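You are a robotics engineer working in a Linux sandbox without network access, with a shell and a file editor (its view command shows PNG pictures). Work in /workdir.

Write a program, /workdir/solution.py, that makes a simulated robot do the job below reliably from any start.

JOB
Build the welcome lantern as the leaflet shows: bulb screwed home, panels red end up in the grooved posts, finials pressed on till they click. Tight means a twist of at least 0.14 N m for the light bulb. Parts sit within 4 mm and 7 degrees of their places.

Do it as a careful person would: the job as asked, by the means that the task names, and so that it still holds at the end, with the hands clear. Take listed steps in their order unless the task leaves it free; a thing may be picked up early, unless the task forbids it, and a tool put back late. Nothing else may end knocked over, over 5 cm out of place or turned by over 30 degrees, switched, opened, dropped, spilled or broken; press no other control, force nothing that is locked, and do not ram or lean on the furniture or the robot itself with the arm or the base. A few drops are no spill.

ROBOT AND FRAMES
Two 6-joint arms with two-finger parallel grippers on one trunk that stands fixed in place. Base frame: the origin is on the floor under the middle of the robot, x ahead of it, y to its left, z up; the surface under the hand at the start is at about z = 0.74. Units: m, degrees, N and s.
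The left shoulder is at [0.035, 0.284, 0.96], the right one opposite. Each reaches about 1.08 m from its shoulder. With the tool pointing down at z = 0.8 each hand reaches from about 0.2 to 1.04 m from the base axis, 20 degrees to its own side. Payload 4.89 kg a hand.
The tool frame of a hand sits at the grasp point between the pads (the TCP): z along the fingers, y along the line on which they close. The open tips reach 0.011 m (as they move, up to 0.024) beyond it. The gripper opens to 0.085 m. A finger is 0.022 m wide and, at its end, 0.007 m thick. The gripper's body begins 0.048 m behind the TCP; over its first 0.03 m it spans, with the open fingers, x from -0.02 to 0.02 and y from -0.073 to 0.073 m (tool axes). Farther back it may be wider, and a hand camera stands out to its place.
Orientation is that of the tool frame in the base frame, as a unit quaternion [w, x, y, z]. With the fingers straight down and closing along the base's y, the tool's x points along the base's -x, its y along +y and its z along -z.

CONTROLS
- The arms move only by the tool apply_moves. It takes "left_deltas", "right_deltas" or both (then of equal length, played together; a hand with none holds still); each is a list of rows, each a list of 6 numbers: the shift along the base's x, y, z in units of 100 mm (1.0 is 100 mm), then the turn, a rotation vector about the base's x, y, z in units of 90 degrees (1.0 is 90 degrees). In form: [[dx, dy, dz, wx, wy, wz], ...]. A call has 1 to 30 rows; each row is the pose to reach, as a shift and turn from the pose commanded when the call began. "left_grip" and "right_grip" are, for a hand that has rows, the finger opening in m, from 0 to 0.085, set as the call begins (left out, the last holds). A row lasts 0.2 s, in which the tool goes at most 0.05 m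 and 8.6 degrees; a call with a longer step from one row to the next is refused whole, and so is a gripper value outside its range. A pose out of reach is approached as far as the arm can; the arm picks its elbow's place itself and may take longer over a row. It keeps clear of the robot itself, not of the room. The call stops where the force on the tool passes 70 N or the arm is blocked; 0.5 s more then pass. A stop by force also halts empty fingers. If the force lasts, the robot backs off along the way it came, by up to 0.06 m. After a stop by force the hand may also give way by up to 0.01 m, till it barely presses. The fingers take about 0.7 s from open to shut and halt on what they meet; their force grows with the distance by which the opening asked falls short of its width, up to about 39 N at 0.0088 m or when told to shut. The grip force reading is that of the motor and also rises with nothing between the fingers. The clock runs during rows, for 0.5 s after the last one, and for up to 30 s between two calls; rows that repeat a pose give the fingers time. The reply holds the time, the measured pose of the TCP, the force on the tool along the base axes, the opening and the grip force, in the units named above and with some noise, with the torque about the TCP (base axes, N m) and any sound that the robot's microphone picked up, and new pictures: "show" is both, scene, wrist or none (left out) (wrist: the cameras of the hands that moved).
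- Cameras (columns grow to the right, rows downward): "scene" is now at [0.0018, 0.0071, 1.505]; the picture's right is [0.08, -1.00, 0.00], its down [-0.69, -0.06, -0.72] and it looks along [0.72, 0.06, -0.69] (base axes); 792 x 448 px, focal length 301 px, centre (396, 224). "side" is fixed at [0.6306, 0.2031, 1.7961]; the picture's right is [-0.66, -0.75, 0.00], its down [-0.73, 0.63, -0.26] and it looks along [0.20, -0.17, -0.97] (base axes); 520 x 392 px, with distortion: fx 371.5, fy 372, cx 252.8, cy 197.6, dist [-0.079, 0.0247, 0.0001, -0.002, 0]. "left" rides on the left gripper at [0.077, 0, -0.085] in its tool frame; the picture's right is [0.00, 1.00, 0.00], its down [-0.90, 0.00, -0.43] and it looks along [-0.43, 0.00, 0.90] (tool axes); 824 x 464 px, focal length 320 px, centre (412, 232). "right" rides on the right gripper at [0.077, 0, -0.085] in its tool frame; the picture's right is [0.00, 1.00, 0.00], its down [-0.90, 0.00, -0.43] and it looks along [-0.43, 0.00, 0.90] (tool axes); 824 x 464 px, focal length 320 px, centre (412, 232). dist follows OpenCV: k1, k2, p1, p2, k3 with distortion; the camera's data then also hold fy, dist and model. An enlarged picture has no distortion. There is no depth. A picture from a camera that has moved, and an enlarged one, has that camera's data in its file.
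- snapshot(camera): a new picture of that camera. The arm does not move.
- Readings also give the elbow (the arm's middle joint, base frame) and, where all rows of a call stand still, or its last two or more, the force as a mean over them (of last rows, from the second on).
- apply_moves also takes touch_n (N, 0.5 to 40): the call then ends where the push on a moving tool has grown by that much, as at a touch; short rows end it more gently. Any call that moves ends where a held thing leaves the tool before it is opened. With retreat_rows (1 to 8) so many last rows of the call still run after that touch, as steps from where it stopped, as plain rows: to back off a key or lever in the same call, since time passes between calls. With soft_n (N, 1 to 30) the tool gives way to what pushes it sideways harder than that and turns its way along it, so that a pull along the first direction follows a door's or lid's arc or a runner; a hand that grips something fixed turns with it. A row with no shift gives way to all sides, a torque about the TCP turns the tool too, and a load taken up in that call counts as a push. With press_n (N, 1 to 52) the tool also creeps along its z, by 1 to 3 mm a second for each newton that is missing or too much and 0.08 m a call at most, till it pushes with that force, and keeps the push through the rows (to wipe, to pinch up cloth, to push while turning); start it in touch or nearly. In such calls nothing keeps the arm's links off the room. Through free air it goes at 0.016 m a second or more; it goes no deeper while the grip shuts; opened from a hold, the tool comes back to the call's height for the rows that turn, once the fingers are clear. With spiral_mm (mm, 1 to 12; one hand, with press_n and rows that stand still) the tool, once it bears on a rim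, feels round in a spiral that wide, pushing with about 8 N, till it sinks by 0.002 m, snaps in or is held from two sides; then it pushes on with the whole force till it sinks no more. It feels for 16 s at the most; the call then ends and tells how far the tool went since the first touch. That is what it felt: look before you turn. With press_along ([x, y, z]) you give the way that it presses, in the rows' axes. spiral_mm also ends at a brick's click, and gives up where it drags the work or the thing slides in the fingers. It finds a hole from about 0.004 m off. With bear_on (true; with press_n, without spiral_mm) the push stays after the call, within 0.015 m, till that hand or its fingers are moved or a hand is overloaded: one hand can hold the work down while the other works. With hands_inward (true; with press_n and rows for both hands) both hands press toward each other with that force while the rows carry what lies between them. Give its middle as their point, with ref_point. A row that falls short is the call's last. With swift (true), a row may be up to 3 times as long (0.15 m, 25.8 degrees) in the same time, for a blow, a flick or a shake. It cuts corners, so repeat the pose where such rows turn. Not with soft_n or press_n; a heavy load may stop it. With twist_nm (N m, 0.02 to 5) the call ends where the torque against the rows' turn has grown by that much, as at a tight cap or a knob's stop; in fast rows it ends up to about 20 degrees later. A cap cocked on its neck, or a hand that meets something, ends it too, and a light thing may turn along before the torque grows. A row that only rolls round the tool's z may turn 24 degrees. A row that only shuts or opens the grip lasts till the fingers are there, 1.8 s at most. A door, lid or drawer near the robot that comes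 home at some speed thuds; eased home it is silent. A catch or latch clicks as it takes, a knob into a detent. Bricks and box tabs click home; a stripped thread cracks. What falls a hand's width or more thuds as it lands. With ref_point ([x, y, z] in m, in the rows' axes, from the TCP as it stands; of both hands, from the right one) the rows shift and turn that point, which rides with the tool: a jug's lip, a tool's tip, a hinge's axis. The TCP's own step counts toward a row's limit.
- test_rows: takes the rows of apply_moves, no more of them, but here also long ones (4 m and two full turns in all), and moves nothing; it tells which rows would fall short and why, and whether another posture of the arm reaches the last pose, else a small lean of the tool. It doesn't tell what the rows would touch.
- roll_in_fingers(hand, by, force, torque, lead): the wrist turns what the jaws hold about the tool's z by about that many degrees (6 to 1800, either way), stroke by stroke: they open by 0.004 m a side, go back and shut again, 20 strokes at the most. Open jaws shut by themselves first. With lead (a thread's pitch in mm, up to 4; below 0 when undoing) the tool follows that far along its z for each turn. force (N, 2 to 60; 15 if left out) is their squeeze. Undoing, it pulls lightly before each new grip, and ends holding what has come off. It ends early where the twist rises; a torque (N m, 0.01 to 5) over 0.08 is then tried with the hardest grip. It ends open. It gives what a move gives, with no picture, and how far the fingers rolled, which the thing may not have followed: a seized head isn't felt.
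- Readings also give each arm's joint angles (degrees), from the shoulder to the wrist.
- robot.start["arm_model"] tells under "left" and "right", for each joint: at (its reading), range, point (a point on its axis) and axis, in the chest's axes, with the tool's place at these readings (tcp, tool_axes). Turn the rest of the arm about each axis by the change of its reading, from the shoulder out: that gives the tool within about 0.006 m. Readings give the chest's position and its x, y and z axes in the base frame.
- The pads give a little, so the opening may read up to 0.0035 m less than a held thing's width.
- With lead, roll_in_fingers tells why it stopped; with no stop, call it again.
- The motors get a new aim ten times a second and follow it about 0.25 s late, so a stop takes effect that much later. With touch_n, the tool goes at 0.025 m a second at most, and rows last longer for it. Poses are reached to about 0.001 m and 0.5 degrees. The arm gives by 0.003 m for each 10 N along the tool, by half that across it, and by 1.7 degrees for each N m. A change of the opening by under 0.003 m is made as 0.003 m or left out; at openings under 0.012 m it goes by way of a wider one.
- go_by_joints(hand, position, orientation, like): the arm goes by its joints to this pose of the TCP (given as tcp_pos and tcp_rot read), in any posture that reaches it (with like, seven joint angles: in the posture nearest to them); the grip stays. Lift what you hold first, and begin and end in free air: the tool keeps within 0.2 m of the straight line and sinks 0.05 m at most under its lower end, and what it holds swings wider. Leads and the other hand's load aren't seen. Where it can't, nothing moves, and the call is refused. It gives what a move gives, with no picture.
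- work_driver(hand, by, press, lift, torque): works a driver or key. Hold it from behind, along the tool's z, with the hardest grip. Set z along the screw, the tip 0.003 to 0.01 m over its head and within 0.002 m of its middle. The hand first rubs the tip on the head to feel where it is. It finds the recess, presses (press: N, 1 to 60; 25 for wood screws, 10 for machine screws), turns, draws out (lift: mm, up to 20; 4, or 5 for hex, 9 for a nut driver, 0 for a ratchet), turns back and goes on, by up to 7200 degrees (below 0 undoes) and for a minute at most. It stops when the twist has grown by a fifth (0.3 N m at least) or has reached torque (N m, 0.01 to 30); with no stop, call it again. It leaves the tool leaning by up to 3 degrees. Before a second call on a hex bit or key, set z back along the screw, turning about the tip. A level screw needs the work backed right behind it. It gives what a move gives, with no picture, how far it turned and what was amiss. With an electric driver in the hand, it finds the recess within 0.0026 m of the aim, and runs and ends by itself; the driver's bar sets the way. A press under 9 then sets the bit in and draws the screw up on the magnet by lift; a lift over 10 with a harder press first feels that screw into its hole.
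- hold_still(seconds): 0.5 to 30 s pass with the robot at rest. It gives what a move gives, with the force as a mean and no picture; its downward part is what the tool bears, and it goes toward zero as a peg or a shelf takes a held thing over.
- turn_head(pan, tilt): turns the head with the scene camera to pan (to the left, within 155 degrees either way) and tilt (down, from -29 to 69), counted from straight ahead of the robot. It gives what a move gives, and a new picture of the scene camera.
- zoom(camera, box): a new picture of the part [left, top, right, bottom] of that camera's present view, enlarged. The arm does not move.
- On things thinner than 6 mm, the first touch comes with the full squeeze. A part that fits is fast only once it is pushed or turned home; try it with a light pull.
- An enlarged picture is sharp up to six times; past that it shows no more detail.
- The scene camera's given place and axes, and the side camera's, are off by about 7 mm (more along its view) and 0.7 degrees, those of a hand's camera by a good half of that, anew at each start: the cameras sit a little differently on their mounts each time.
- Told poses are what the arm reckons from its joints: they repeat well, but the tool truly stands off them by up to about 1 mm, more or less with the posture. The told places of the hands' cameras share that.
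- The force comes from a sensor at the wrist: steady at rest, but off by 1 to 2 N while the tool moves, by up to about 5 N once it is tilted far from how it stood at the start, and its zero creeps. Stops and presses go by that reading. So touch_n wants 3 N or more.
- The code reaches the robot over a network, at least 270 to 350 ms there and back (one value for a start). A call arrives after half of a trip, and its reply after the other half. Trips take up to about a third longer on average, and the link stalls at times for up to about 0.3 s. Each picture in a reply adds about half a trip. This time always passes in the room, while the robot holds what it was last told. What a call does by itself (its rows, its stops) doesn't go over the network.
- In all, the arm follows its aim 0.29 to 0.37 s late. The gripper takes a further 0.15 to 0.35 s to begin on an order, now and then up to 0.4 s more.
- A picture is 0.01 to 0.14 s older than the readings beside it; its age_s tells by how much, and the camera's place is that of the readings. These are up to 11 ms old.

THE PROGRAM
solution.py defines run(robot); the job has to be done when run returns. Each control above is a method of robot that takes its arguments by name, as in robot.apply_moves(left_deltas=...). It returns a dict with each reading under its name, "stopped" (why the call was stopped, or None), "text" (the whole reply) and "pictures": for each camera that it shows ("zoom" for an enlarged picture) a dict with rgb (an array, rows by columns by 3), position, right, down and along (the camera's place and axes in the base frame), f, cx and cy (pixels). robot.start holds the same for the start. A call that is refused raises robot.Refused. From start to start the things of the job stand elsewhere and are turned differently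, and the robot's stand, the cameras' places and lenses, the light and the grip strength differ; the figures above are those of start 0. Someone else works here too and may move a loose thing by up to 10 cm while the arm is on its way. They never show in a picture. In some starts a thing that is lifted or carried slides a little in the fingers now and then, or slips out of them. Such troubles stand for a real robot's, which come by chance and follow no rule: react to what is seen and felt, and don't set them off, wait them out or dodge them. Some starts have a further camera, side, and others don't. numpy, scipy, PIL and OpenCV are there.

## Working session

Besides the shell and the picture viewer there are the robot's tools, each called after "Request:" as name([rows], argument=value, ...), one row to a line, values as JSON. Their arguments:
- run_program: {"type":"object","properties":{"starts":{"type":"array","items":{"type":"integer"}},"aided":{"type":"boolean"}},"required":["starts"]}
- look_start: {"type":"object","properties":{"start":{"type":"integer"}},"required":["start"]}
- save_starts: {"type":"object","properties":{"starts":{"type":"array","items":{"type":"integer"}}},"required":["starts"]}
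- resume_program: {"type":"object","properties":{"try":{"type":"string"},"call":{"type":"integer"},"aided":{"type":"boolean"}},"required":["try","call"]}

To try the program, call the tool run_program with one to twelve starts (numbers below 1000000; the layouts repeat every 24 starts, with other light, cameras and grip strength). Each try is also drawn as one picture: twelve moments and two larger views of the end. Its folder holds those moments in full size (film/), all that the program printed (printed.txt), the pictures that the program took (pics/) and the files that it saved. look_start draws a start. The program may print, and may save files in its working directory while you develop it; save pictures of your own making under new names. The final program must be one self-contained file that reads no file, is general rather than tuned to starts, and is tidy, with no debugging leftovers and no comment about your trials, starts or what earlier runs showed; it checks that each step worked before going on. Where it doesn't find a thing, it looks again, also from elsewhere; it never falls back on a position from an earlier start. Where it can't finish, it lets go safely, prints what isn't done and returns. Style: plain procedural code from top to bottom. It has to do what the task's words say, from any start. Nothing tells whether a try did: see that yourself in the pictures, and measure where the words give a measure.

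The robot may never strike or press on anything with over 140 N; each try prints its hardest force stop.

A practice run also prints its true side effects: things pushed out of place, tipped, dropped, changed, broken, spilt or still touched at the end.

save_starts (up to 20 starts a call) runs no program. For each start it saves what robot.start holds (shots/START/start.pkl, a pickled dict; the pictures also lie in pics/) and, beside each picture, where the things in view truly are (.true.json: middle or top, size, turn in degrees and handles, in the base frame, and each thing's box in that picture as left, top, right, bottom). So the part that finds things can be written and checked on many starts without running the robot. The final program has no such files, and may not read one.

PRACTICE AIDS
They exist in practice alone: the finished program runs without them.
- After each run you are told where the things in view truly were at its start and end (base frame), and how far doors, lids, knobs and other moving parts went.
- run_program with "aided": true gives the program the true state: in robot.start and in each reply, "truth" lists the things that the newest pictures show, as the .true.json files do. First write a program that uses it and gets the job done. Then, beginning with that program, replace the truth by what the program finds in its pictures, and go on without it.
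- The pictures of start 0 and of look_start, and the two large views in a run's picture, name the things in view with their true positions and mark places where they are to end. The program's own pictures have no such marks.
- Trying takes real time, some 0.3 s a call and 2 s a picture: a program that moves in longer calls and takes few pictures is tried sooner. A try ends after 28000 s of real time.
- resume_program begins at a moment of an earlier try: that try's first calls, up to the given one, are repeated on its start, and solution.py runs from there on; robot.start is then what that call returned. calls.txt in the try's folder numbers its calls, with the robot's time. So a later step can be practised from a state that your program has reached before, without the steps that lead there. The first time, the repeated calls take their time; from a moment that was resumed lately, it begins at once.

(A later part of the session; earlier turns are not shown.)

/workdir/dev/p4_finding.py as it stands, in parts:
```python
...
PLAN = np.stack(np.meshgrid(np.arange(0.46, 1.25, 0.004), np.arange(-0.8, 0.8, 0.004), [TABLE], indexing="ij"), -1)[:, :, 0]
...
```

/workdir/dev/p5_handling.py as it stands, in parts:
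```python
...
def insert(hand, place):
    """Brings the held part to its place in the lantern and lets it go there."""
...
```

```bash
cd /workdir; cat /tmp/t13.txt | cut -c1-200; cat /tmp/t14.txt | cut -c1-250; sed -n '/===== bulb/,$p' runs/025_start105/log.txt | head -60 | cut -c1-220
```

```text
0 (0.758 -0.263 0.750) yaw -84 lean 90>6 ok ['23>6'] 1s
0 (0.946 0.082 0.750) yaw 128 lean 90>-23 ok ['0>112', '0>-139'] 2s
0 (0.803 0.205 0.750) yaw -132 lean 90>138 ok ['52>138'] 1s
0 (0.973 0.376 0.750) yaw 157 lean 90>-113 ok ['15>-113'] 1s
0 (0.912 0.040 0.750) yaw -41 lean 90>49 ok ['0>168', '0>144'] 2s
0 (0.859 0.154 0.750) yaw -97 lean 90>112 ok ['38>112'] 1s
1 (0.816 0.123 0.750) yaw 100 lean 90>10 ok ['23>10', '0>91'] 2s
1 (0.865 0.161 0.750) yaw -90 lean 90>119 ok ['38>119', '0>91'] 1s
1 (0.830 -0.084 0.750) yaw -95 lean 90>175 ok ['8>175', 'aside', '52>-176'] 3s
1 (0.842 -0.037 0.750) yaw -32 lean 90>58 ok ['23>58'] 1s
1 (0.700 -0.290 0.750) yaw 38 lean 90>-52 ok ['67>-52'] 1s
1 (0.655 -0.346 0.750) yaw 142 lean 90>-128 ok ['45>-128', '0>80'] 2s
2 (0.857 0.307 0.750) yaw -22 lean 90>68 ok ['23>68'] 1s
2 (0.818 -0.031 0.750) yaw -42 lean 90>-132 ok ['38>-132'] 1s
2 (0.892 0.054 0.750) yaw -23 lean 90>67 ok ['23>67'] 1s
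2 (0.964 -0.091 0.750) yaw -117 lean 90>-27 ok ['0>92'] 1s
2 (0.839 0.096 0.750) yaw -50 lean 90>-50 ok ['15>-50'] 1s
2 (0.905 0.013 0.750) yaw -21 lean 90>-111 ok ['30>-111'] 2s
3 (0.767 -0.310 0.750) yaw -100 lean 90>-10 ok ['0>109', 'aside', '45>-156', '0>64'] 2s
3 (0.835 -0.011 0.750) yaw -82 lean 90>-82 ok ['23>-82', '0>118'] 2s
3 (0.932 0.016 0.750) yaw 123 lean 90>33 ok ['15>-147', 'aside', '52>-180'] 2s
3 (0.841 -0.141 0.750) yaw -93 lean 90>-93 ok ['0>-66', 'aside', '45>-171', '0>70'] 3s
3 (0.872 0.004 0.750) yaw -97 lean 90>173 ok ['23>173', '0>84'] 2s
3 (0.836 0.453 0.750) yaw -135 lean 90>74 ok ['52>74', '0>103'] 2s
4 (0.852 0.464 0.750) yaw -180 lean 90>29 ok ['23>29'] 2s
4 (0.856 -0.079 0.750) yaw -161 lean 90>-71 ok ['45>-71'] 1s
4 (0.920 -0.208 0.750) yaw 10 lean 90>-141 ok ['23>-141'] 1s
4 (0.843 0.351 0.750) yaw -120 lean 90>-120 ok ['45>-120'] 1s
4 (0.993 0.027 0.750) yaw 81 lean 90>81 ['the post is out of reach'] [] 0s
4 (0.947 -0.078 0.750) yaw -94 lean 90>-94 ok ['37>-94'] 1s
5 (0.921 -0.311 0.750) yaw 36 lean 90>-115 ok ['45>-115'] 1s
5 (0.929 -0.349 0.750) yaw 165 lean 90>-105 ok ['45>-105', '0>126'] 1s
5 (0.851 0.078 0.750) yaw 92 lean 90>-178 ok ['30>-178'] 1s
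5 (0.724 0.221 0.750) yaw 39 lean 90>39 ok ['45>39', '0>146'] 1s
5 (0.965 0.380 0.750) yaw -99 lean 90>-99 ok ['45>-99', '0>142'] 2s
5 (0.875 -0.020 0.750) yaw -10 lean 90>-161 ['the post is out of reach'] [] 0s
6 (0.965 0.117 0.750) yaw -27 lean 90>-117 ['the post is out of reach'] [] 0s
6 (1.005 0.257 0.750) yaw 74 lean 90>-77 ok ['23>103', 'aside', '52>-176'] 5s
6 (0.693 0.384 0.750) yaw 163 lean 90>163 ok ['45>163'] 6s
6 (0.796 0.492 0.750) yaw 99 lean 90>99 ok ['45>99'] 4s
6 (0.971 0.030 0.750) yaw -88 lean 90>2 ok ['0>121', '0>157'] 7s
6 (0.743 -0.180 0.750) yaw 116 lean 90>-154 ok ['52>-154'] 5s
7 (0.771 0.357 0.750) yaw -88 lean 90>2 ok ['0>121', 'aside', '52>166', '0>-141'] 13s
7 (1.030 -0.084 0.750) yaw -151 lean 90>58 ok ['30>-122', 'aside', '52>176'] 10s
7 (0.852 0.034 0.750) yaw -136 lean 90>-46 ok ['0>15', 'aside', '52>-179', '0>-113'] 3s
7 (0.786 0.104 0.750) yaw 21 lean 90>-130 ok ['15>50', 'aside', '52>-179'] 2s
7 (0.988 0.372 0.750) yaw 117 lean 90>-35 ok ['8>145', 'aside', '52>-179'] 1s
7 (0.842 -0.130 0.750) yaw -140 lean 90>69 ok ['23>69', '0>117'] 2s
0 1 0.39 0.12 ok ['right (0.638 -0.326 0.773) yaw 0 lean 0>180 ', 'aside', '5 of 71', '5 of 66', '5 of 61', '5 of 56', '5 of 51', '5 of 46', '5 of 41', '5 of 36', '5 of 31', '5 of 26', '5 of 21', '5 of 16', '5 of 11', '5 of 6', '1 of 1', 'left (0.540
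0 112 0.31 -0.08 ok ['right (0.638 -0.326 0.773) yaw 0 lean 0>180 ', 'aside', '5 of 50', '5 of 45', '5 of 40', '5 of 35', '5 of 30', '5 of 25', '5 of 20', '5 of 15', '5 of 10', '5 of 5', 'left (0.540 -0.335 0.742) yaw -113 lean 90>157 '] 41s
0 -87 0.40 -0.13 ok ['right (0.638 -0.326 0.773) yaw 0 lean 0>180 ', 'aside', '5 of 57', '5 of 52', '5 of 47', '5 of 42', '5 of 37', '5 of 32', '5 of 27', '5 of 22', '5 of 17', '5 of 12', '5 of 7', '2 of 2', 'left (0.540 -0.325 0.742) yaw -113 lean 9
0 -98 0.39 -0.37 ok ['right (0.638 -0.326 0.773) yaw 0 lean 0>180 ', 'aside', '5 of 33', '5 of 28', '5 of 23', '5 of 18', '5 of 13', '5 of 8', '3 of 3', 'left (0.540 -0.325 0.742) yaw -113 lean 90>157 '] 25s
1 145 0.19 -0.36 ok ['5 of 10', '5 of 5', 'left (0.543 -0.325 0.742) yaw -112 lean 90>158 '] 4s
1 -165 0.40 0.06 ok ['5 of 56', '5 of 51', '5 of 46', '5 of 41', '5 of 36', '5 of 31', '5 of 26', '5 of 21', '5 of 16', '5 of 11', '5 of 6', '1 of 1', 'right (0.544 0.363 0.742) yaw 120 lean 90>-150 '] 11s
1 -11 0.11 -0.34 ok ['5 of 12', '5 of 7', '2 of 2', 'left (0.543 -0.317 0.742) yaw -105 lean 90>165 '] 3s
1 -30 0.32 -0.02 ok ['5 of 68', '5 of 63', '5 of 58', '5 of 53', '5 of 48', '5 of 43', '5 of 38', '5 of 33', '5 of 28', '5 of 23', '5 of 18', '5 of 13', '5 of 8', '3 of 3', 'right (0.544 0.363 0.742) yaw 120 lean 90>-150 '] 9s
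2 99 0.08 -0.41 ok ['5 of 7', '2 of 2', 'left (0.539 -0.335 0.742) yaw -113 lean 90>157 '] 2s
2 -81 0.21 0.17 ok ['5 of 12', '5 of 7', '2 of 2', 'right (0.541 0.177 0.742) yaw 105 lean 90>-165 '] 2s
2 170 0.13 0.20 ok ['5 of 8', '3 of 3', 'right (0.541 0.197 0.742) yaw 105 lean 90>-165 '] 3s
2 -139 0.18 0.18 ok ['5 of 11', '5 of 6', '1 of 1', 'right (0.541 0.177 0.742) yaw 105 lean 90>-165 '] 3s
3 -96 0.21 -0.34 ok ['5 of 11', '5 of 6', '1 of 1', 'left (0.535 -0.287 0.742) yaw -105 lean 90>165 '] 3s
3 170 0.38 -0.04 ok ['right (0.867 -0.117 0.769) yaw -105 lean 8>-105 ', 'aside', '5 of 26', '5 of 21', '5 of 16', '5 of 11', '5 of 6', '1 of 1', 'left (0.535 -0.287 0.742) yaw -105 lean 90>165 '] 6s
3 77 0.41 0.05 ok ['right (0.867 -0.117 0.769) yaw -105 lean 8>-105 ', 'aside', '5 of 43', '5 of 38', '5 of 33', '5 of 28', '5 of 23', '5 of 18', '5 of 13', '5 of 8', '3 of 3', 'left (0.535 -0.297 0.742) yaw -105 lean 90>165 '] 8s
3 -93 0.23 -0.31 ok ['5 of 12', '5 of 7', '2 of 2', 'left (0.535 -0.297 0.742) yaw -105 lean 90>165 '] 3s
4 -8 0.42 -0.09 ok ['right (0.688 -0.238 0.773) yaw 0 lean 0>180 ', 'aside', 'right (0.743 -0.232 0.769) yaw -66 lean 8>-66 ', 'aside', '5 of 29', '5 of 24', '5 of 19', '5 of 14', '5 of 9', '4 of 4', 'left (0.512 -0.226 0.742) yaw -106 lean 90>164 ']
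4 49 0.42 0.02 ok ['right (0.688 -0.238 0.773) yaw 0 lean 0>180 ', 'aside', 'right (0.743 -0.232 0.769) yaw -66 lean 8>-66 ', 'aside', '5 of 35', '5 of 30', '5 of 25', '5 of 20', '5 of 15', '5 of 10', '5 of 5', 'left (0.512 -0.226 0.742) yaw -106 lea
4 81 0.43 -0.20 ok ['right (0.688 -0.238 0.773) yaw 0 lean 0>180 ', 'aside', 'right (0.743 -0.232 0.769) yaw -66 lean 8>-66 ', 'aside', '5 of 34', '5 of 29', '5 of 24', '5 of 19', '5 of 14', '5 of 9', '4 of 4', 'left (0.512 -0.226 0.742) yaw -106 lea
4 -13 0.10 -0.29 ok ['5 of 13', '5 of 8', '3 of 3', 'left (0.511 -0.306 0.742) yaw -106 lean 90>164 '] 3s
5 138 0.12 -0.41 ok ['5 of 6', '1 of 1', 'left (0.544 -0.335 0.742) yaw -113 lean 90>157 '] 4s
5 18 0.17 -0.42 ok ['5 of 13', '5 of 8', '3 of 3', 'left (0.544 -0.335 0.742) yaw -113 lean 90>157 '] 3s
5 -160 0.28 -0.41 ok ['5 of 17', '5 of 12', '5 of 7', '2 of 2', 'left (0.544 -0.335 0.742) yaw -113 lean 90>157 '] 4s
5 23 0.11 0.17 ok ['5 of 12', '5 of 7', '2 of 2', 'right (0.543 0.177 0.742) yaw 105 lean 90>-165 '] 3s
===== bulb 293.2
 23 t 306 examine bulb left (0.990 0.091 0.760) yaw -156 lean 72>-156 share 0.79 err [0 0 0] yaw 78 tilt 72
 24 t 314 examine bulb left (0.990 0.091 0.761) yaw -160 lean 72>-156 share 0.82 err [-1  0  1] yaw 78 tilt 72
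 25 t 323 examine bulb left (0.990 0.091 0.761) yaw -160 lean 72>-156 share 0.84 err [-1  0  1] yaw 78 tilt 72
   grip bulb left (0.982 0.087 0.772) yaw -156 lean 45>-156 [0.0004 0.0191]
   closed on bulb 0.0405 37.4 [-3.5  1.7  1.4] off [ 0.0005  0.     -0.0003]
 29 t 351 held bulb right (0.712 -0.010 0.858) yaw -23 lean 28>-22 share 0.49 err [-6  0  1] yaw -176 tilt 7
    in-hand [-1.   0.1 -0.8] [-0.1 27.8  0.2] base [-0.2  0.4] cam [0.2 0.8 0.2] share 0.88
 33 t 366 held bulb right (0.710 -0.009 0.859) yaw -23 lean 25>158 share 0.55 err [-1 -1  1] yaw -173 tilt 26
    in-hand [-0.2 -0.2  0.1] [ -0.  -25.   -0.2] base [-0.1 -0. ] cam [-0.1  0.7  0.4] share 0.91
   lowered bulb left 0.0071 [-1.4  2.1  0.6] side [-0.1  0.2  7.1]
 37 t 380 held bulb right (0.710 -0.010 0.858) yaw -22 lean 0>-118 share 0.54 err [ 0 -2  1] yaw -176 tilt 7
    in-hand [ 0.1 -0.1 -0.3] [ 0.1  0.2 -0.2] base [ 0.3 -0.2] cam [0.2 0.4 0.5] share 0.89
   lowered bulb left 0.0073 [-1.9  2.   0.9] side [ 0.3 -0.1  7.3]
 41 t 393 held bulb right (0.710 -0.010 0.858) yaw -22 lean 31>-21 share 0.57 err [-8  1  2] yaw -176 tilt 7
    in-hand [-0.   0.1 -0.1] [ 0.2 30.6 -0.4] base [-0.1  0.3] cam [0.1 0.8 0.3] share 0.88
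 45 t 408 held bulb right (0.711 -0.010 0.858) yaw -22 lean 32>156 share 0.61 err [ 0 -2  1] yaw -172 tilt 31
    in-hand [-0.5  0.2  0.2] [  0.3 -32.4  -0.7] base [0.1 0.1] cam [0.3 0.7 0.5] share 0.91
   lowered bulb left 0.0072 [-0.8  2.3  0.6] side [ 0.2 -0.1  7.2]
 49 t 422 held bulb right (0.710 -0.009 0.858) yaw -22 lean 32>-22 share 0.52 err [-8  1  3] yaw -177 tilt 8
    in-hand [ 0.4 -0.3 -0.2] [-0.  32.5 -0.1] base [-0.1 -0.2] cam [0.1 0.5 0.5] share 0.88
 53 t 437 held bulb right (0.710 -0.009 0.858) yaw -23 lean 32>159 share 0.61 err [ 0 -1  0] yaw -172 tilt 32
    in-hand [-0.1 -0.1  0.1] [ -0.3 -31.9   0.4] base [-0.3  0.1] cam [-0.3  0.7  0.2] share 0.89
   lowered bulb left 0.0071 [-1.3  2.6  1.1] side [-0.1 -0.2  7.1]
 57 t 451 held bulb right (0.710 -0.009 0.858) yaw -22 lean 30>-22 share 0.51 err [-7  1  2] yaw -176 tilt 7
    in-hand [-0.1  0.3 -0. ] [-0.1 29.7  0.4] base [ 0.5 -0.1] cam [0.2 0.4 0.4] share 0.87
 61 t 466 held bulb right (0.711 -0.010 0.859) yaw -23 lean 31>158 share 0.59 err [ 0 -2  0] yaw -173 tilt 30
    in-hand [-0.2 -0.2  0. ] [ -0.1 -30.5  -0.1] base [-0.1 -0. ] cam [0.1 0.7 0.4] share 0.90
   lowered bulb left 0.0073 [-0.5  2.1  0.1] side [-0.1 -0.4  7.3]
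 65 t 480 held bulb right (0.709 -0.010 0.858) yaw -22 lean 2>7 share 0.54 err [-1 -2  0] yaw -176 tilt 7
    in-hand [ 0.3  0.1 -0.2] [ 0.2  1.7 -0.5] base [-0.1  0.1] cam [-0.   0.7  0.4] share 0.89
   lowered bulb left 0.0072 [-1.7  1.8  0.5] side [-0.5 -0.5  7.2]
 69 t 493 held bulb right (0.710 -0.010 0.858) yaw -22 lean 35>-24 share 0.54 err [-9  1  3] yaw -177 tilt 8
    in-hand [ 0.1 -0.2  0.4] [-0.4 34.5  0.8] base [-0.  -0.2] cam [-0.   0.5  0.5] share 0.88
 73 t 508 held bulb right (0.710 -0.009 0.858) yaw -23 lean 32>158 share 0.58 err [-1 -1  0] yaw -171 tilt 35
    in-hand [-0.3  0.   0. ] [ -0.2 -31.9   0.3] base [-0.2  0.3] cam [-0.2  0.9  0.4] share 0.90
   lowered bulb left 0.0069 [-0.6  3.3  0.4] side [-0.4 -0.4  6.9]
TROUBLE bulb the bulb does not go into its place
STATE 236 541.3
===== search 541.3
  still there? base (0.710 -0.010 0.770) yaw -7 lean 0>0 0.85
  still there? frame (0.703 0.204 0.762) yaw 164 lean 0>0 0.82
  still there? panel rack (0.864 -0.337 0.740) yaw 0 lean 0>0 0.8
  still there? post rack (0.876 0.250 0.740) yaw 178 lean 0>0 0.9
  found finial 1 (0.929 -0.193 0.748) yaw 92 lean 84>92 merit 0.85 err [0 0 1] yaw 84 tilt 84
  found finial 2 (0.750 -0.378 0.748) yaw -107 lean 84>-107 merit 0.83 err [-1 -1  1] yaw -100 tilt 84
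  found finial 3 (0.724 -0.276 0.748) yaw 31 lean 84>31 merit 0.81 err [2 3 1] yaw -39 tilt 81
  found finial 4 (0.694 -0.345 0.748) yaw 5 lean 84>5 merit 0.80 err [-1  0  1] yaw -165 tilt 84
    cand bulb (0.690 0.090 0.762) yaw -115 lean 37>128 merit 0.68 share 0.75 0 err [-8 -5 -5] yaw -100 tilt 72
    cand bulb (0.687 0.095 0.777) yaw 55 lean 4>108 merit 0.68 share 0.56 0 err [-16   6   7] yaw -100 tilt 72
    cand bulb (0.690 0.089 0.762) yaw 171 lean 73>173 merit 0.64 share 0.83 0 err [0 0 2] yaw -100 tilt 72
    cand bulb (0.689 0.089 0.760) yaw 176 lean 72>176 merit 0.63 share 0.81 0 err [0 0 0] yaw -100 tilt 72
    cand bulb (0.689 0.089 0.760) yaw 137 lean 72>137 merit 0.60 share 0.68 0 err [-4 -9  0] yaw -100 tilt 72
    cand bulb (0.689 0.089 0.760) yaw 124 lean 72>124 merit 0.60 share 0.72 0 err [ -6 -11   0] yaw -100 tilt 72
  found bulb (0.690 0.089 0.762) yaw 171 lean 73>173 score 1.47 err [0 0 2] yaw -100 tilt 72
===== bulb 584.6
 80 t 602 examine bulb left (0.689 0.089 0.762) yaw 171 lean 73>173 share 0.78 err [ 0 -1  2] yaw -100 tilt 72
 81 t 608 examine bulb left (0.689 0.089 0.761) yaw 166 lean 72>173 share 0.75 err [0 0 0] yaw -100 tilt 72
 82 t 615 examine bulb left (0.689 0.089 0.761) yaw 166 lean 72>173 share 0.82 err [ 0 -1  0] yaw -100 tilt 72
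 83 t 621 examine bulb left (0.689 0.089 0.761) yaw 166 lean 72>173 share 0.67 err [ 0 -1  0] yaw -100 tilt 72
```

```bash
cd /workdir; sed -n '/===== panel 4/,$p' runs/025_start99/log.txt | head -70 | cut -c1-220
```

```text
===== panel 4 996.8
102 t1007 examine panel 4 right (0.949 -0.391 0.873) yaw -172 lean 3>-82 share 0.85 err [-1  5  0] yaw 8 tilt 3
103 t1012 examine panel 4 right (0.949 -0.391 0.873) yaw -172 lean 3>98 share 0.77 err [-1 -1  0] yaw 8 tilt 3
104 t1015 examine panel 4 right (0.949 -0.392 0.873) yaw -172 lean 3>98 share 0.89 err [-1 -2  0] yaw 8 tilt 3
   grip panel 4 right (0.947 -0.392 0.875) yaw 8 lean 8>168 [0.0004 0.0589]
   closed on panel 4 0.0043 33.9 [-0.1  0.3 -0.2] off [ 0.0004  0.0002 -0.    ]
      > apply_moves 1032.2 stopped in row 6 (right hand): the held thing left the tool; the commanded pose is now the measured one []
SLIP panel 4 at (0.921 -0.269 0.951) yaw -151 lean 3>99 after 4.0 s
TROUBLE panel 4 the panel slipped out of the fingers
STATE 411 1042.3
===== search 1042.3
  still there? base (0.710 -0.000 0.770) yaw 168 lean 0>0 0.8
  still there? frame (0.724 0.235 0.762) yaw -104 lean 0>0 0.87
  still there? panel rack (0.941 -0.324 0.740) yaw -173 lean 0>0 0.82
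  still there? post rack (0.885 0.261 0.740) yaw 3 lean 0>0 0.93
    cand panel 4 (0.920 -0.243 0.766) yaw -168 lean 90>102 merit 0.89 share 0.88 0 err [0 0 0] yaw 12 tilt 90
    cand panel 4 (0.965 -0.243 0.775) yaw -25 lean 88>62 merit 0.83 share 0.46 0 err [3 6 7] yaw 12 tilt 90
    cand panel 4 (0.941 -0.260 0.742) yaw -170 lean 90>100 merit 0.76 share 0.72 0 err [ 20 -18 -24] yaw 12 tilt 90
    cand panel 4 (0.946 -0.256 0.742) yaw -179 lean 90>91 merit 0.75 share 0.00 0 err [ 14 -15 -24] yaw 12 tilt 90
    cand panel 4 (0.930 -0.294 0.857) yaw -145 lean 2>-168 merit 0.63 share 0.37 0 err [ 0 12 27] yaw 12 tilt 90
    cand panel 4 (0.923 -0.303 0.857) yaw -123 lean 3>168 merit 0.63 share 0.39 0 err [-6  1 27] yaw 12 tilt 90
  found panel 4 (0.920 -0.243 0.766) yaw -168 lean 90>102 score 1.77 err [0 0 0] yaw 12 tilt 90
  found finial 1 (1.012 -0.129 0.748) yaw -180 lean 84>-180 merit 0.85 err [2 0 1] yaw 3 tilt 84
  found finial 2 (0.863 -0.130 0.748) yaw 55 lean 84>55 merit 0.84 err [2 3 1] yaw 61 tilt 84
  found finial 3 (0.682 -0.403 0.748) yaw 136 lean 84>136 merit 0.82 err [4 1 1] yaw -37 tilt 84
  found finial 4 (0.697 -0.211 0.740) yaw -75 lean 0>0 merit 0.80 err [1 2 0] yaw -90 tilt 0
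===== panel 4 1084.7
111 t1101 examine panel 4 right (0.919 -0.242 0.766) yaw -168 lean 90>102 share 0.95 err [0 0 0] yaw 12 tilt 90
112 t1105 examine panel 4 right (0.920 -0.243 0.766) yaw -168 lean 90>102 share 0.88 err [1 0 0] yaw 12 tilt 90
   stroke right [101.566   0.355  -0.305] 5 of 26 [101.566   0.306  -0.31 ] None [ 2.  -0.4  3.7]
===== search 1121.0
  still there? base (0.710 -0.000 0.770) yaw 168 lean 0>0 0.8
  still there? frame (0.724 0.235 0.762) yaw -104 lean 0>0 0.87
  still there? panel rack (0.941 -0.323 0.740) yaw -173 lean 0>0 0.73
  still there? post rack (0.884 0.261 0.740) yaw 3 lean 0>0 0.93
    cand panel 4 (0.872 -0.247 0.766) yaw -168 lean 90>102 merit 0.88 share 0.86 0 err [ 0 -1  0] yaw 12 tilt 90
    cand panel 4 (0.899 -0.246 0.775) yaw -10 lean 91>82 merit 0.83 share 0.49 0 err [ 4  0 11] yaw 12 tilt 90
    cand panel 4 (0.897 -0.246 0.778) yaw -11 lean 90>79 merit 0.83 share 0.50 0 err [-1  0 12] yaw 12 tilt 90
    cand panel 4 (0.896 -0.243 0.778) yaw -7 lean 90>82 merit 0.82 share 0.49 0 err [ 1  3 12] yaw 12 tilt 90
    cand panel 4 (0.879 -0.243 0.742) yaw -166 lean 90>104 merit 0.73 share 0.58 0 err [  8   3 -24] yaw 12 tilt 90
    cand panel 4 (0.871 -0.263 0.742) yaw -134 lean 90>136 merit 0.63 share 0.44 0 err [ 31   2 -24] yaw 12 tilt 90
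  found panel 4 (0.872 -0.247 0.766) yaw -168 lean 90>102 score 1.74 err [ 0 -1  0] yaw 12 tilt 90
  found finial 1 (0.862 -0.129 0.748) yaw 61 lean 84>61 merit 0.84 err [0 4 1] yaw 61 tilt 84
  found finial 2 (0.683 -0.402 0.748) yaw 139 lean 84>139 merit 0.84 err [4 1 1] yaw -37 tilt 84
  found finial 3 (1.011 -0.132 0.748) yaw 175 lean 84>175 merit 0.83 err [ 1 -2  1] yaw 3 tilt 84
  found finial 4 (0.695 -0.211 0.740) yaw -9 lean 0>0 merit 0.82 err [-1  2  0] yaw -90 tilt 0
===== panel 4 1168.1
119 t1184 examine panel 4 right (0.872 -0.247 0.766) yaw -168 lean 90>102 share 0.93 err [ 0 -1  0] yaw 12 tilt 90
120 t1189 examine panel 4 right (0.873 -0.247 0.766) yaw -168 lean 90>102 share 0.86 err [ 0 -1  0] yaw 12 tilt 90
   stroke right [101.921   0.308  -0.31 ] 5 of 21 [101.921   0.256  -0.31 ] None [ 0.2 -0.4  2.1]
===== search 1204.9
  still there? base (0.710 0.000 0.770) yaw 168 lean 0>0 0.81
  still there? frame (0.724 0.235 0.762) yaw -104 lean 0>0 0.85
  still there? panel rack (0.941 -0.323 0.740) yaw -173 lean 0>0 0.71
  still there? post rack (0.884 0.261 0.740) yaw 3 lean 0>0 0.92
    cand panel 4 (0.849 -0.247 0.760) yaw -170 lean 91>100 merit 0.85 share 0.87 0 err [ 0 -1  0] yaw 10 tilt 91
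    cand panel 4 (0.849 -0.248 0.758) yaw -170 lean 90>100 merit 0.84 share 0.66 0 err [ 0 -1 -2] yaw 10 tilt 91
    cand panel 4 (0.884 -0.242 0.776) yaw 164 lean 93>83 merit 0.81 share 0.45 0 err [15  4 19] yaw 10 tilt 91
    cand panel 4 (0.856 -0.248 0.766) yaw -9 lean 107>108 merit 0.81 share 0.45 0 err [14  4 25] yaw 10 tilt 91
    cand panel 4 (0.852 -0.247 0.742) yaw -169 lean 90>101 merit 0.80 share 0.66 0 err [  3   0 -18] yaw 10 tilt 91
    cand panel 4 (0.863 -0.299 0.876) yaw -168 lean 2>-60 merit 0.60 share 0.39 0 err [ 1 13 52] yaw 10 tilt 91
  found panel 4 (0.849 -0.247 0.760) yaw -170 lean 91>100 score 1.72 err [ 0 -1  0] yaw 10 tilt 91
  found finial 1 (0.863 -0.130 0.748) yaw 57 lean 84>57 merit 0.85 err [1 3 1] yaw 61 tilt 84
  found finial 2 (1.012 -0.128 0.748) yaw -176 lean 84>-176 merit 0.84 err [2 0 1] yaw 3 tilt 84
  found finial 3 (0.695 -0.210 0.740) yaw 146 lean 0>0 merit 0.83 err [-1  3  0] yaw -90 tilt 0
  found finial 4 (0.681 -0.405 0.748) yaw 131 lean 84>131 merit 0.80 err [ 4 -1  1] yaw -37 tilt 84
===== panel 4 1252.5
127 t1268 examine panel 4 right (0.850 -0.248 0.760) yaw -170 lean 91>100 share 0.91 err [ 0 -1  0] yaw 10 tilt 91
128 t1273 examine panel 4 right (0.849 -0.248 0.760) yaw -170 lean 91>100 share 0.86 err [ 0 -1  0] yaw 10 tilt 91
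   stroke right [100.332   0.283  -0.311] 5 of 19 [100.332   0.236  -0.31 ] None [ 4.2 -2.2  7.4]
```

```bash
cd /workdir; sed -n '/===== panel 4 1252/,$p' runs/025_start99/log.txt | grep -v "finial\|still there" | cut -c1-200 | grep -v "cand" | head -50; ls runs/025_start99 | tail -30
```

```text
===== panel 4 1252.5
127 t1268 examine panel 4 right (0.850 -0.248 0.760) yaw -170 lean 91>100 share 0.91 err [ 0 -1  0] yaw 10 tilt 91
128 t1273 examine panel 4 right (0.849 -0.248 0.760) yaw -170 lean 91>100 share 0.86 err [ 0 -1  0] yaw 10 tilt 91
   stroke right [100.332   0.283  -0.311] 5 of 19 [100.332   0.236  -0.31 ] None [ 4.2 -2.2  7.4]
      > apply_moves 1287.1 stopped in row 1 (right hand): the held thing left the tool; the commanded pose is now the measured one []
===== search 1287.1
  found panel 4 (0.848 -0.249 0.762) yaw -171 lean 89>99 score 1.67 err [0 0 1] yaw 9 tilt 90
===== panel 4 1334.0
135 t1350 examine panel 4 right (0.849 -0.249 0.762) yaw -172 lean 89>99 share 0.83 err [ 0 -1  1] yaw 9 tilt 90
136 t1355 examine panel 4 right (0.849 -0.249 0.759) yaw -171 lean 90>99 share 0.84 err [0 0 1] yaw 9 tilt 90
   stroke right [98.73   0.281 -0.312] 5 of 18 [98.73   0.226 -0.31 ] None [1.9 0.8 9.2]
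      > apply_moves 1369.4 stopped in row 1 (right hand): the held thing left the tool; the commanded pose is now the measured one []
===== search 1369.4
  found panel 4 (0.849 -0.249 0.759) yaw 8 lean 90>98 score 1.74 err [ 0 -1  0] yaw 8 tilt 90
===== panel 4 1416.9
143 t1433 examine panel 4 right (0.849 -0.249 0.759) yaw 8 lean 90>98 share 0.90 err [ 0 -1  0] yaw 8 tilt 90
144 t1437 examine panel 4 right (0.849 -0.249 0.759) yaw 8 lean 90>98 share 0.83 err [ 0 -1  0] yaw 8 tilt 90
   stroke right [98.421  0.28  -0.313] 5 of 18 [98.421  0.226 -0.31 ] None [ 3.2  0.  12.5]
      > apply_moves 1451.9 stopped in row 1 (right hand): the held thing left the tool; the commanded pose is now the measured one []
===== search 1451.9
  found panel 4 (0.850 -0.250 0.759) yaw -172 lean 90>98 score 1.73 err [0 0 0] yaw 8 tilt 90
===== panel 4 1499.6
151 t1515 examine panel 4 right (0.850 -0.250 0.759) yaw -172 lean 90>98 share 0.89 err [0 0 0] yaw 8 tilt 90
152 t1520 examine panel 4 right (0.849 -0.250 0.759) yaw -172 lean 90>98 share 0.85 err [-1  0  0] yaw 8 tilt 90
   stroke right [97.946  0.28  -0.313] 5 of 20 [97.946  0.226 -0.31 ] None [ 3.6  1.6 13. ]
      > apply_moves 1534.6 stopped in row 1 (right hand): the held thing left the tool; the commanded pose is now the measured one []
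===== search 1534.6
  found panel 4 (0.850 -0.250 0.759) yaw 8 lean 90>98 score 1.72 err [ 0 -1  0] yaw 8 tilt 90
===== panel 4 1581.9
159 t1598 examine panel 4 right (0.850 -0.250 0.759) yaw 8 lean 90>98 share 0.90 err [ 0 -1  0] yaw 8 tilt 90
160 t1602 examine panel 4 right (0.850 -0.250 0.759) yaw 8 lean 90>98 share 0.82 err [ 0 -1  0] yaw 8 tilt 90
   stroke right [97.887  0.281 -0.313] 5 of 16 [97.887  0.226 -0.31 ] None [ 2.9 -0.4 12.4]
      > apply_moves 1617.4 stopped in row 2 (right hand): the held thing left the tool; the commanded pose is now the measured one []
===== search 1617.4
  found panel 4 (0.850 -0.250 0.762) yaw -172 lean 85>100 score 1.59 err [ 1  0 -2] yaw 8 tilt 90
===== panel 4 1664.5
167 t1680 examine panel 4 right (0.851 -0.251 0.762) yaw -173 lean 85>99 share 0.54 err [ 1 -1 -2] yaw 8 tilt 90
168 t1686 examine panel 4 right (0.851 -0.250 0.760) yaw -172 lean 90>98 share 0.93 err [-1  0  1] yaw 8 tilt 90
   stroke right [97.884  0.281 -0.313] 5 of 21 [97.884  0.236 -0.31 ] None [ 1.7  1.3 12. ]
      > apply_moves 1700.2 stopped in row 1 (right hand): the held thing left the tool; the commanded pose is now the measured one []
===== search 1700.2
  found panel 4 (0.851 -0.250 0.759) yaw 8 lean 90>98 score 1.72 err [0 0 0] yaw 8 tilt 90
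===== panel 4 1747.6
175 t1763 examine panel 4 right (0.851 -0.250 0.759) yaw 8 lean 90>98 share 0.88 err [0 0 0] yaw 8 tilt 90
176 t1768 examine panel 4 right (0.851 -0.249 0.759) yaw 8 lean 90>98 share 0.82 err [0 0 0] yaw 8 tilt 90
   stroke right [97.847  0.282 -0.313] 5 of 19 [97.847  0.236 -0.31 ] None [5.4 0.8 8. ]
===== search 1783.4
  found panel 4 (0.851 -0.250 0.761) yaw 8 lean 89>98 score 1.73 err [0 0 1] yaw 8 tilt 90
===== panel 4 1830.4
183 t1846 examine panel 4 right (0.851 -0.250 0.761) yaw 8 lean 89>98 share 0.88 err [ 0 -1  1] yaw 8 tilt 90
v169_survey.pkl
v170_survey.pkl
v171_survey.pkl
v172_survey.pkl
v173_survey.pkl
v174_survey.pkl
v175_examinepanel4.pkl
v176_examinepanel4.pkl
v177_survey.pkl
v178_survey.pkl
v179_survey.pkl
v180_survey.pkl
v181_survey.pkl
v182_survey.pkl
v183_examinepanel4.pkl
v184_examinepanel4.pkl
v185_survey.pkl
v186_survey.pkl
v187_survey.pkl
v188_survey.pkl
v189_survey.pkl
v190_survey.pkl
v191_examinepanel4.pkl
v192_examinepanel4.pkl
v193_survey.pkl
v194_survey.pkl
v195_survey.pkl
v196_survey.pkl
v197_survey.pkl
v198_survey.pkl
```

```bash
cd /workdir; python3 - <<'E'
import sys; sys.path.insert(0,'/workdir')
import cv2, glob, numpy as np
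fs=[sorted(glob.glob(f'runs/025_start99/o{k}_*.jpg'))[0] for k in (111,112,127,128,151,152)]
ims=[cv2.resize(cv2.imread(f),(660,372)) for f in fs]
cv2.imwrite('/tmp/m.png',np.vstack([np.hstack(ims[i:i+2]) for i in (0,2,4)]))
E
```

```text
(no output)
```

View /tmp/m.png

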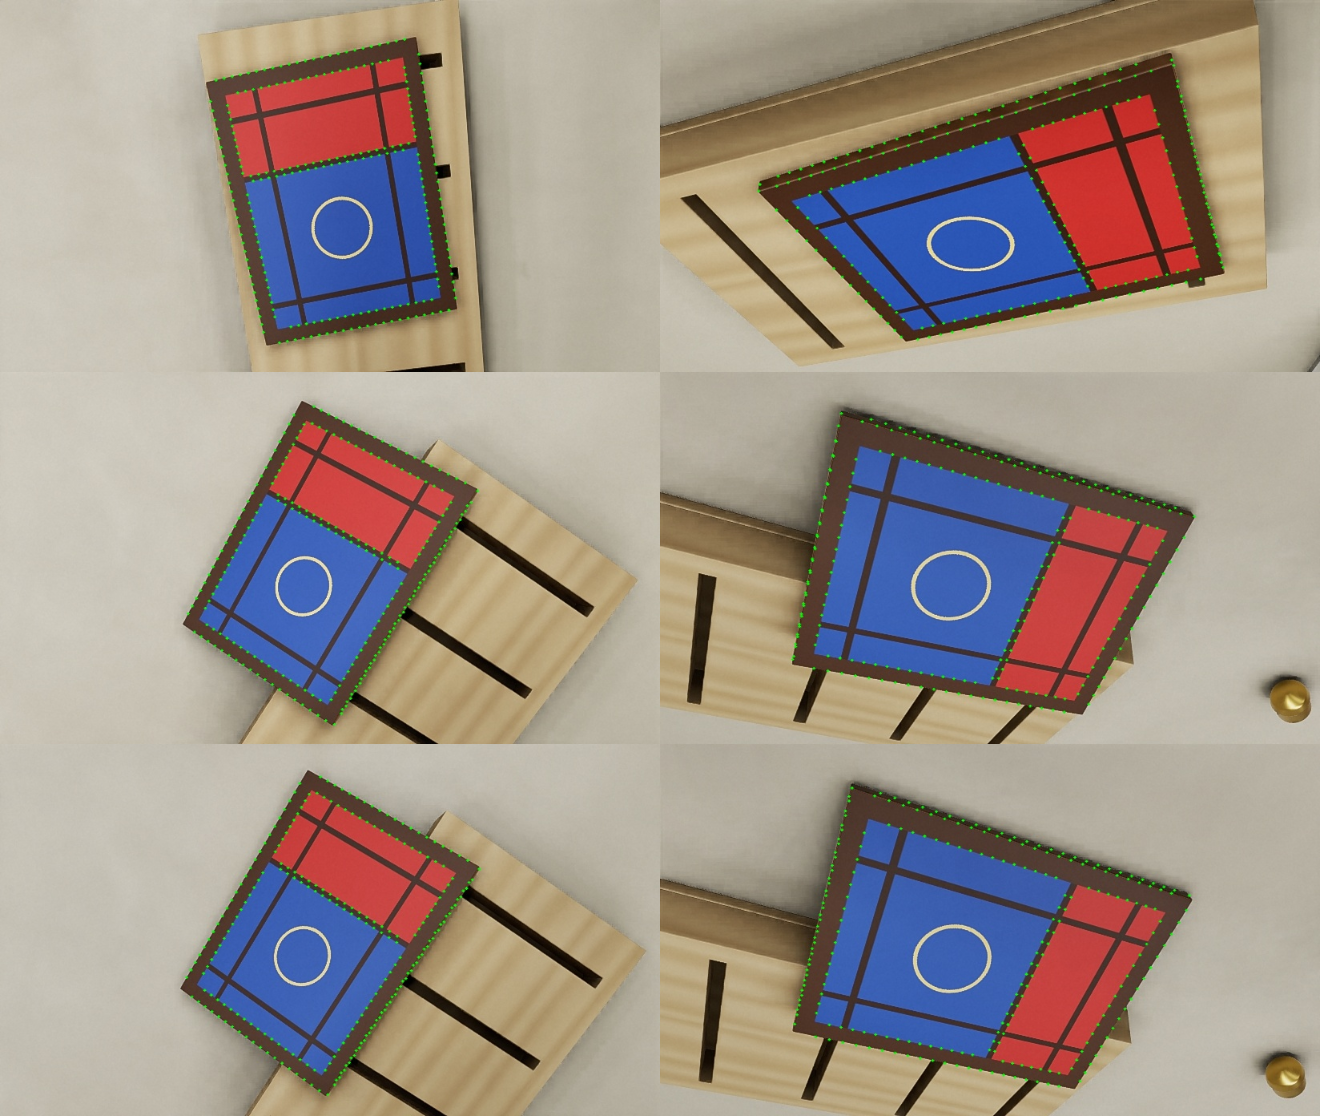

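```bash
cd /workdir
cat > /tmp/mo.py <<'E'
import sys, cv2, glob, numpy as np
run=sys.argv[1]; ks=list(map(int,sys.argv[2:]))
ims=[cv2.resize(cv2.imread(sorted(glob.glob(f'/workdir/runs/{run}/o{k:03d}_*.jpg'))[0]),(660,372)) for k in ks]
if len(ims)%2: ims.append(ims[0]*0)
cv2.imwrite('/tmp/m.png',np.vstack([np.hstack(ims[i:i+2]) for i in range(0,len(ims),2)]))
E
cp /tmp/mo.py dev/mo.py; python3 dev/mo.py 025_start105 29 26 33 30 37 34; cat dev/t9.py
```

```text
exec(open('/workdir/dev/off.py').read())
import re
def replay_held(run, k):
    """views k-3..k were saved by measure_held (k = watcher's close view)"""
    vs=[loadview(glob.glob(f'runs/{run}/v{j:03d}_*.pkl')[0]) for j in (k,k-3,k-2,k-1)]
    hand,(name,grip)=list(vs[0]['held'].items())[0]
    held.clear(); held[hand]=(name,grip); settool(hand,vs[1]['tool'],WIDTH[kind_of(name)]); settool(OTHER[hand],vs[0]['tool'])
    B=vs[0]['around']['base']; mounted.clear(); things.clear()
    kind=kind_of(name)
    for kk in ORDER[:ORDER.index(kind)]:
        for slot,poses in enumerate(PLACES[kk]): mounted[kk+(' %d'%(slot+5) if len(PLACES[kk])>1 else '')]=(slot,poses[0])
    place_base(B)
    return hand,name,vs
if __name__=='__main__':
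  ims=[]
  for run,k in [a.split(':') for a in sys.argv[1:]]:
    hand,name,vs=replay_held(run,int(k))
    for v in vs:
        v['pose']=v['pose'].copy()
    poses,shares=fit_held(hand,vs)
    now['truth']=vs[0]['truth']
    print(run,k,name,fmt(poses[name]),{a:round(b,2) for a,b in shares.items()},nearest_truth(name,poses[name]),np.round(now['fit'][1],1),np.round(now['fit'][2:],2))
    for c in now['fit'][0][:2]:
        items=[(name,poses[name])]+([('pin',now['pin'])] if 'finial' in name else [])
        ims.append(overlay(dict(c,around={name:poses[name],**({'frame':poses['base']@mounted['frame'][1]} if 'finial' in name else {})}),items))
  montage(ims,'pics/m.png',4,0.55)
```

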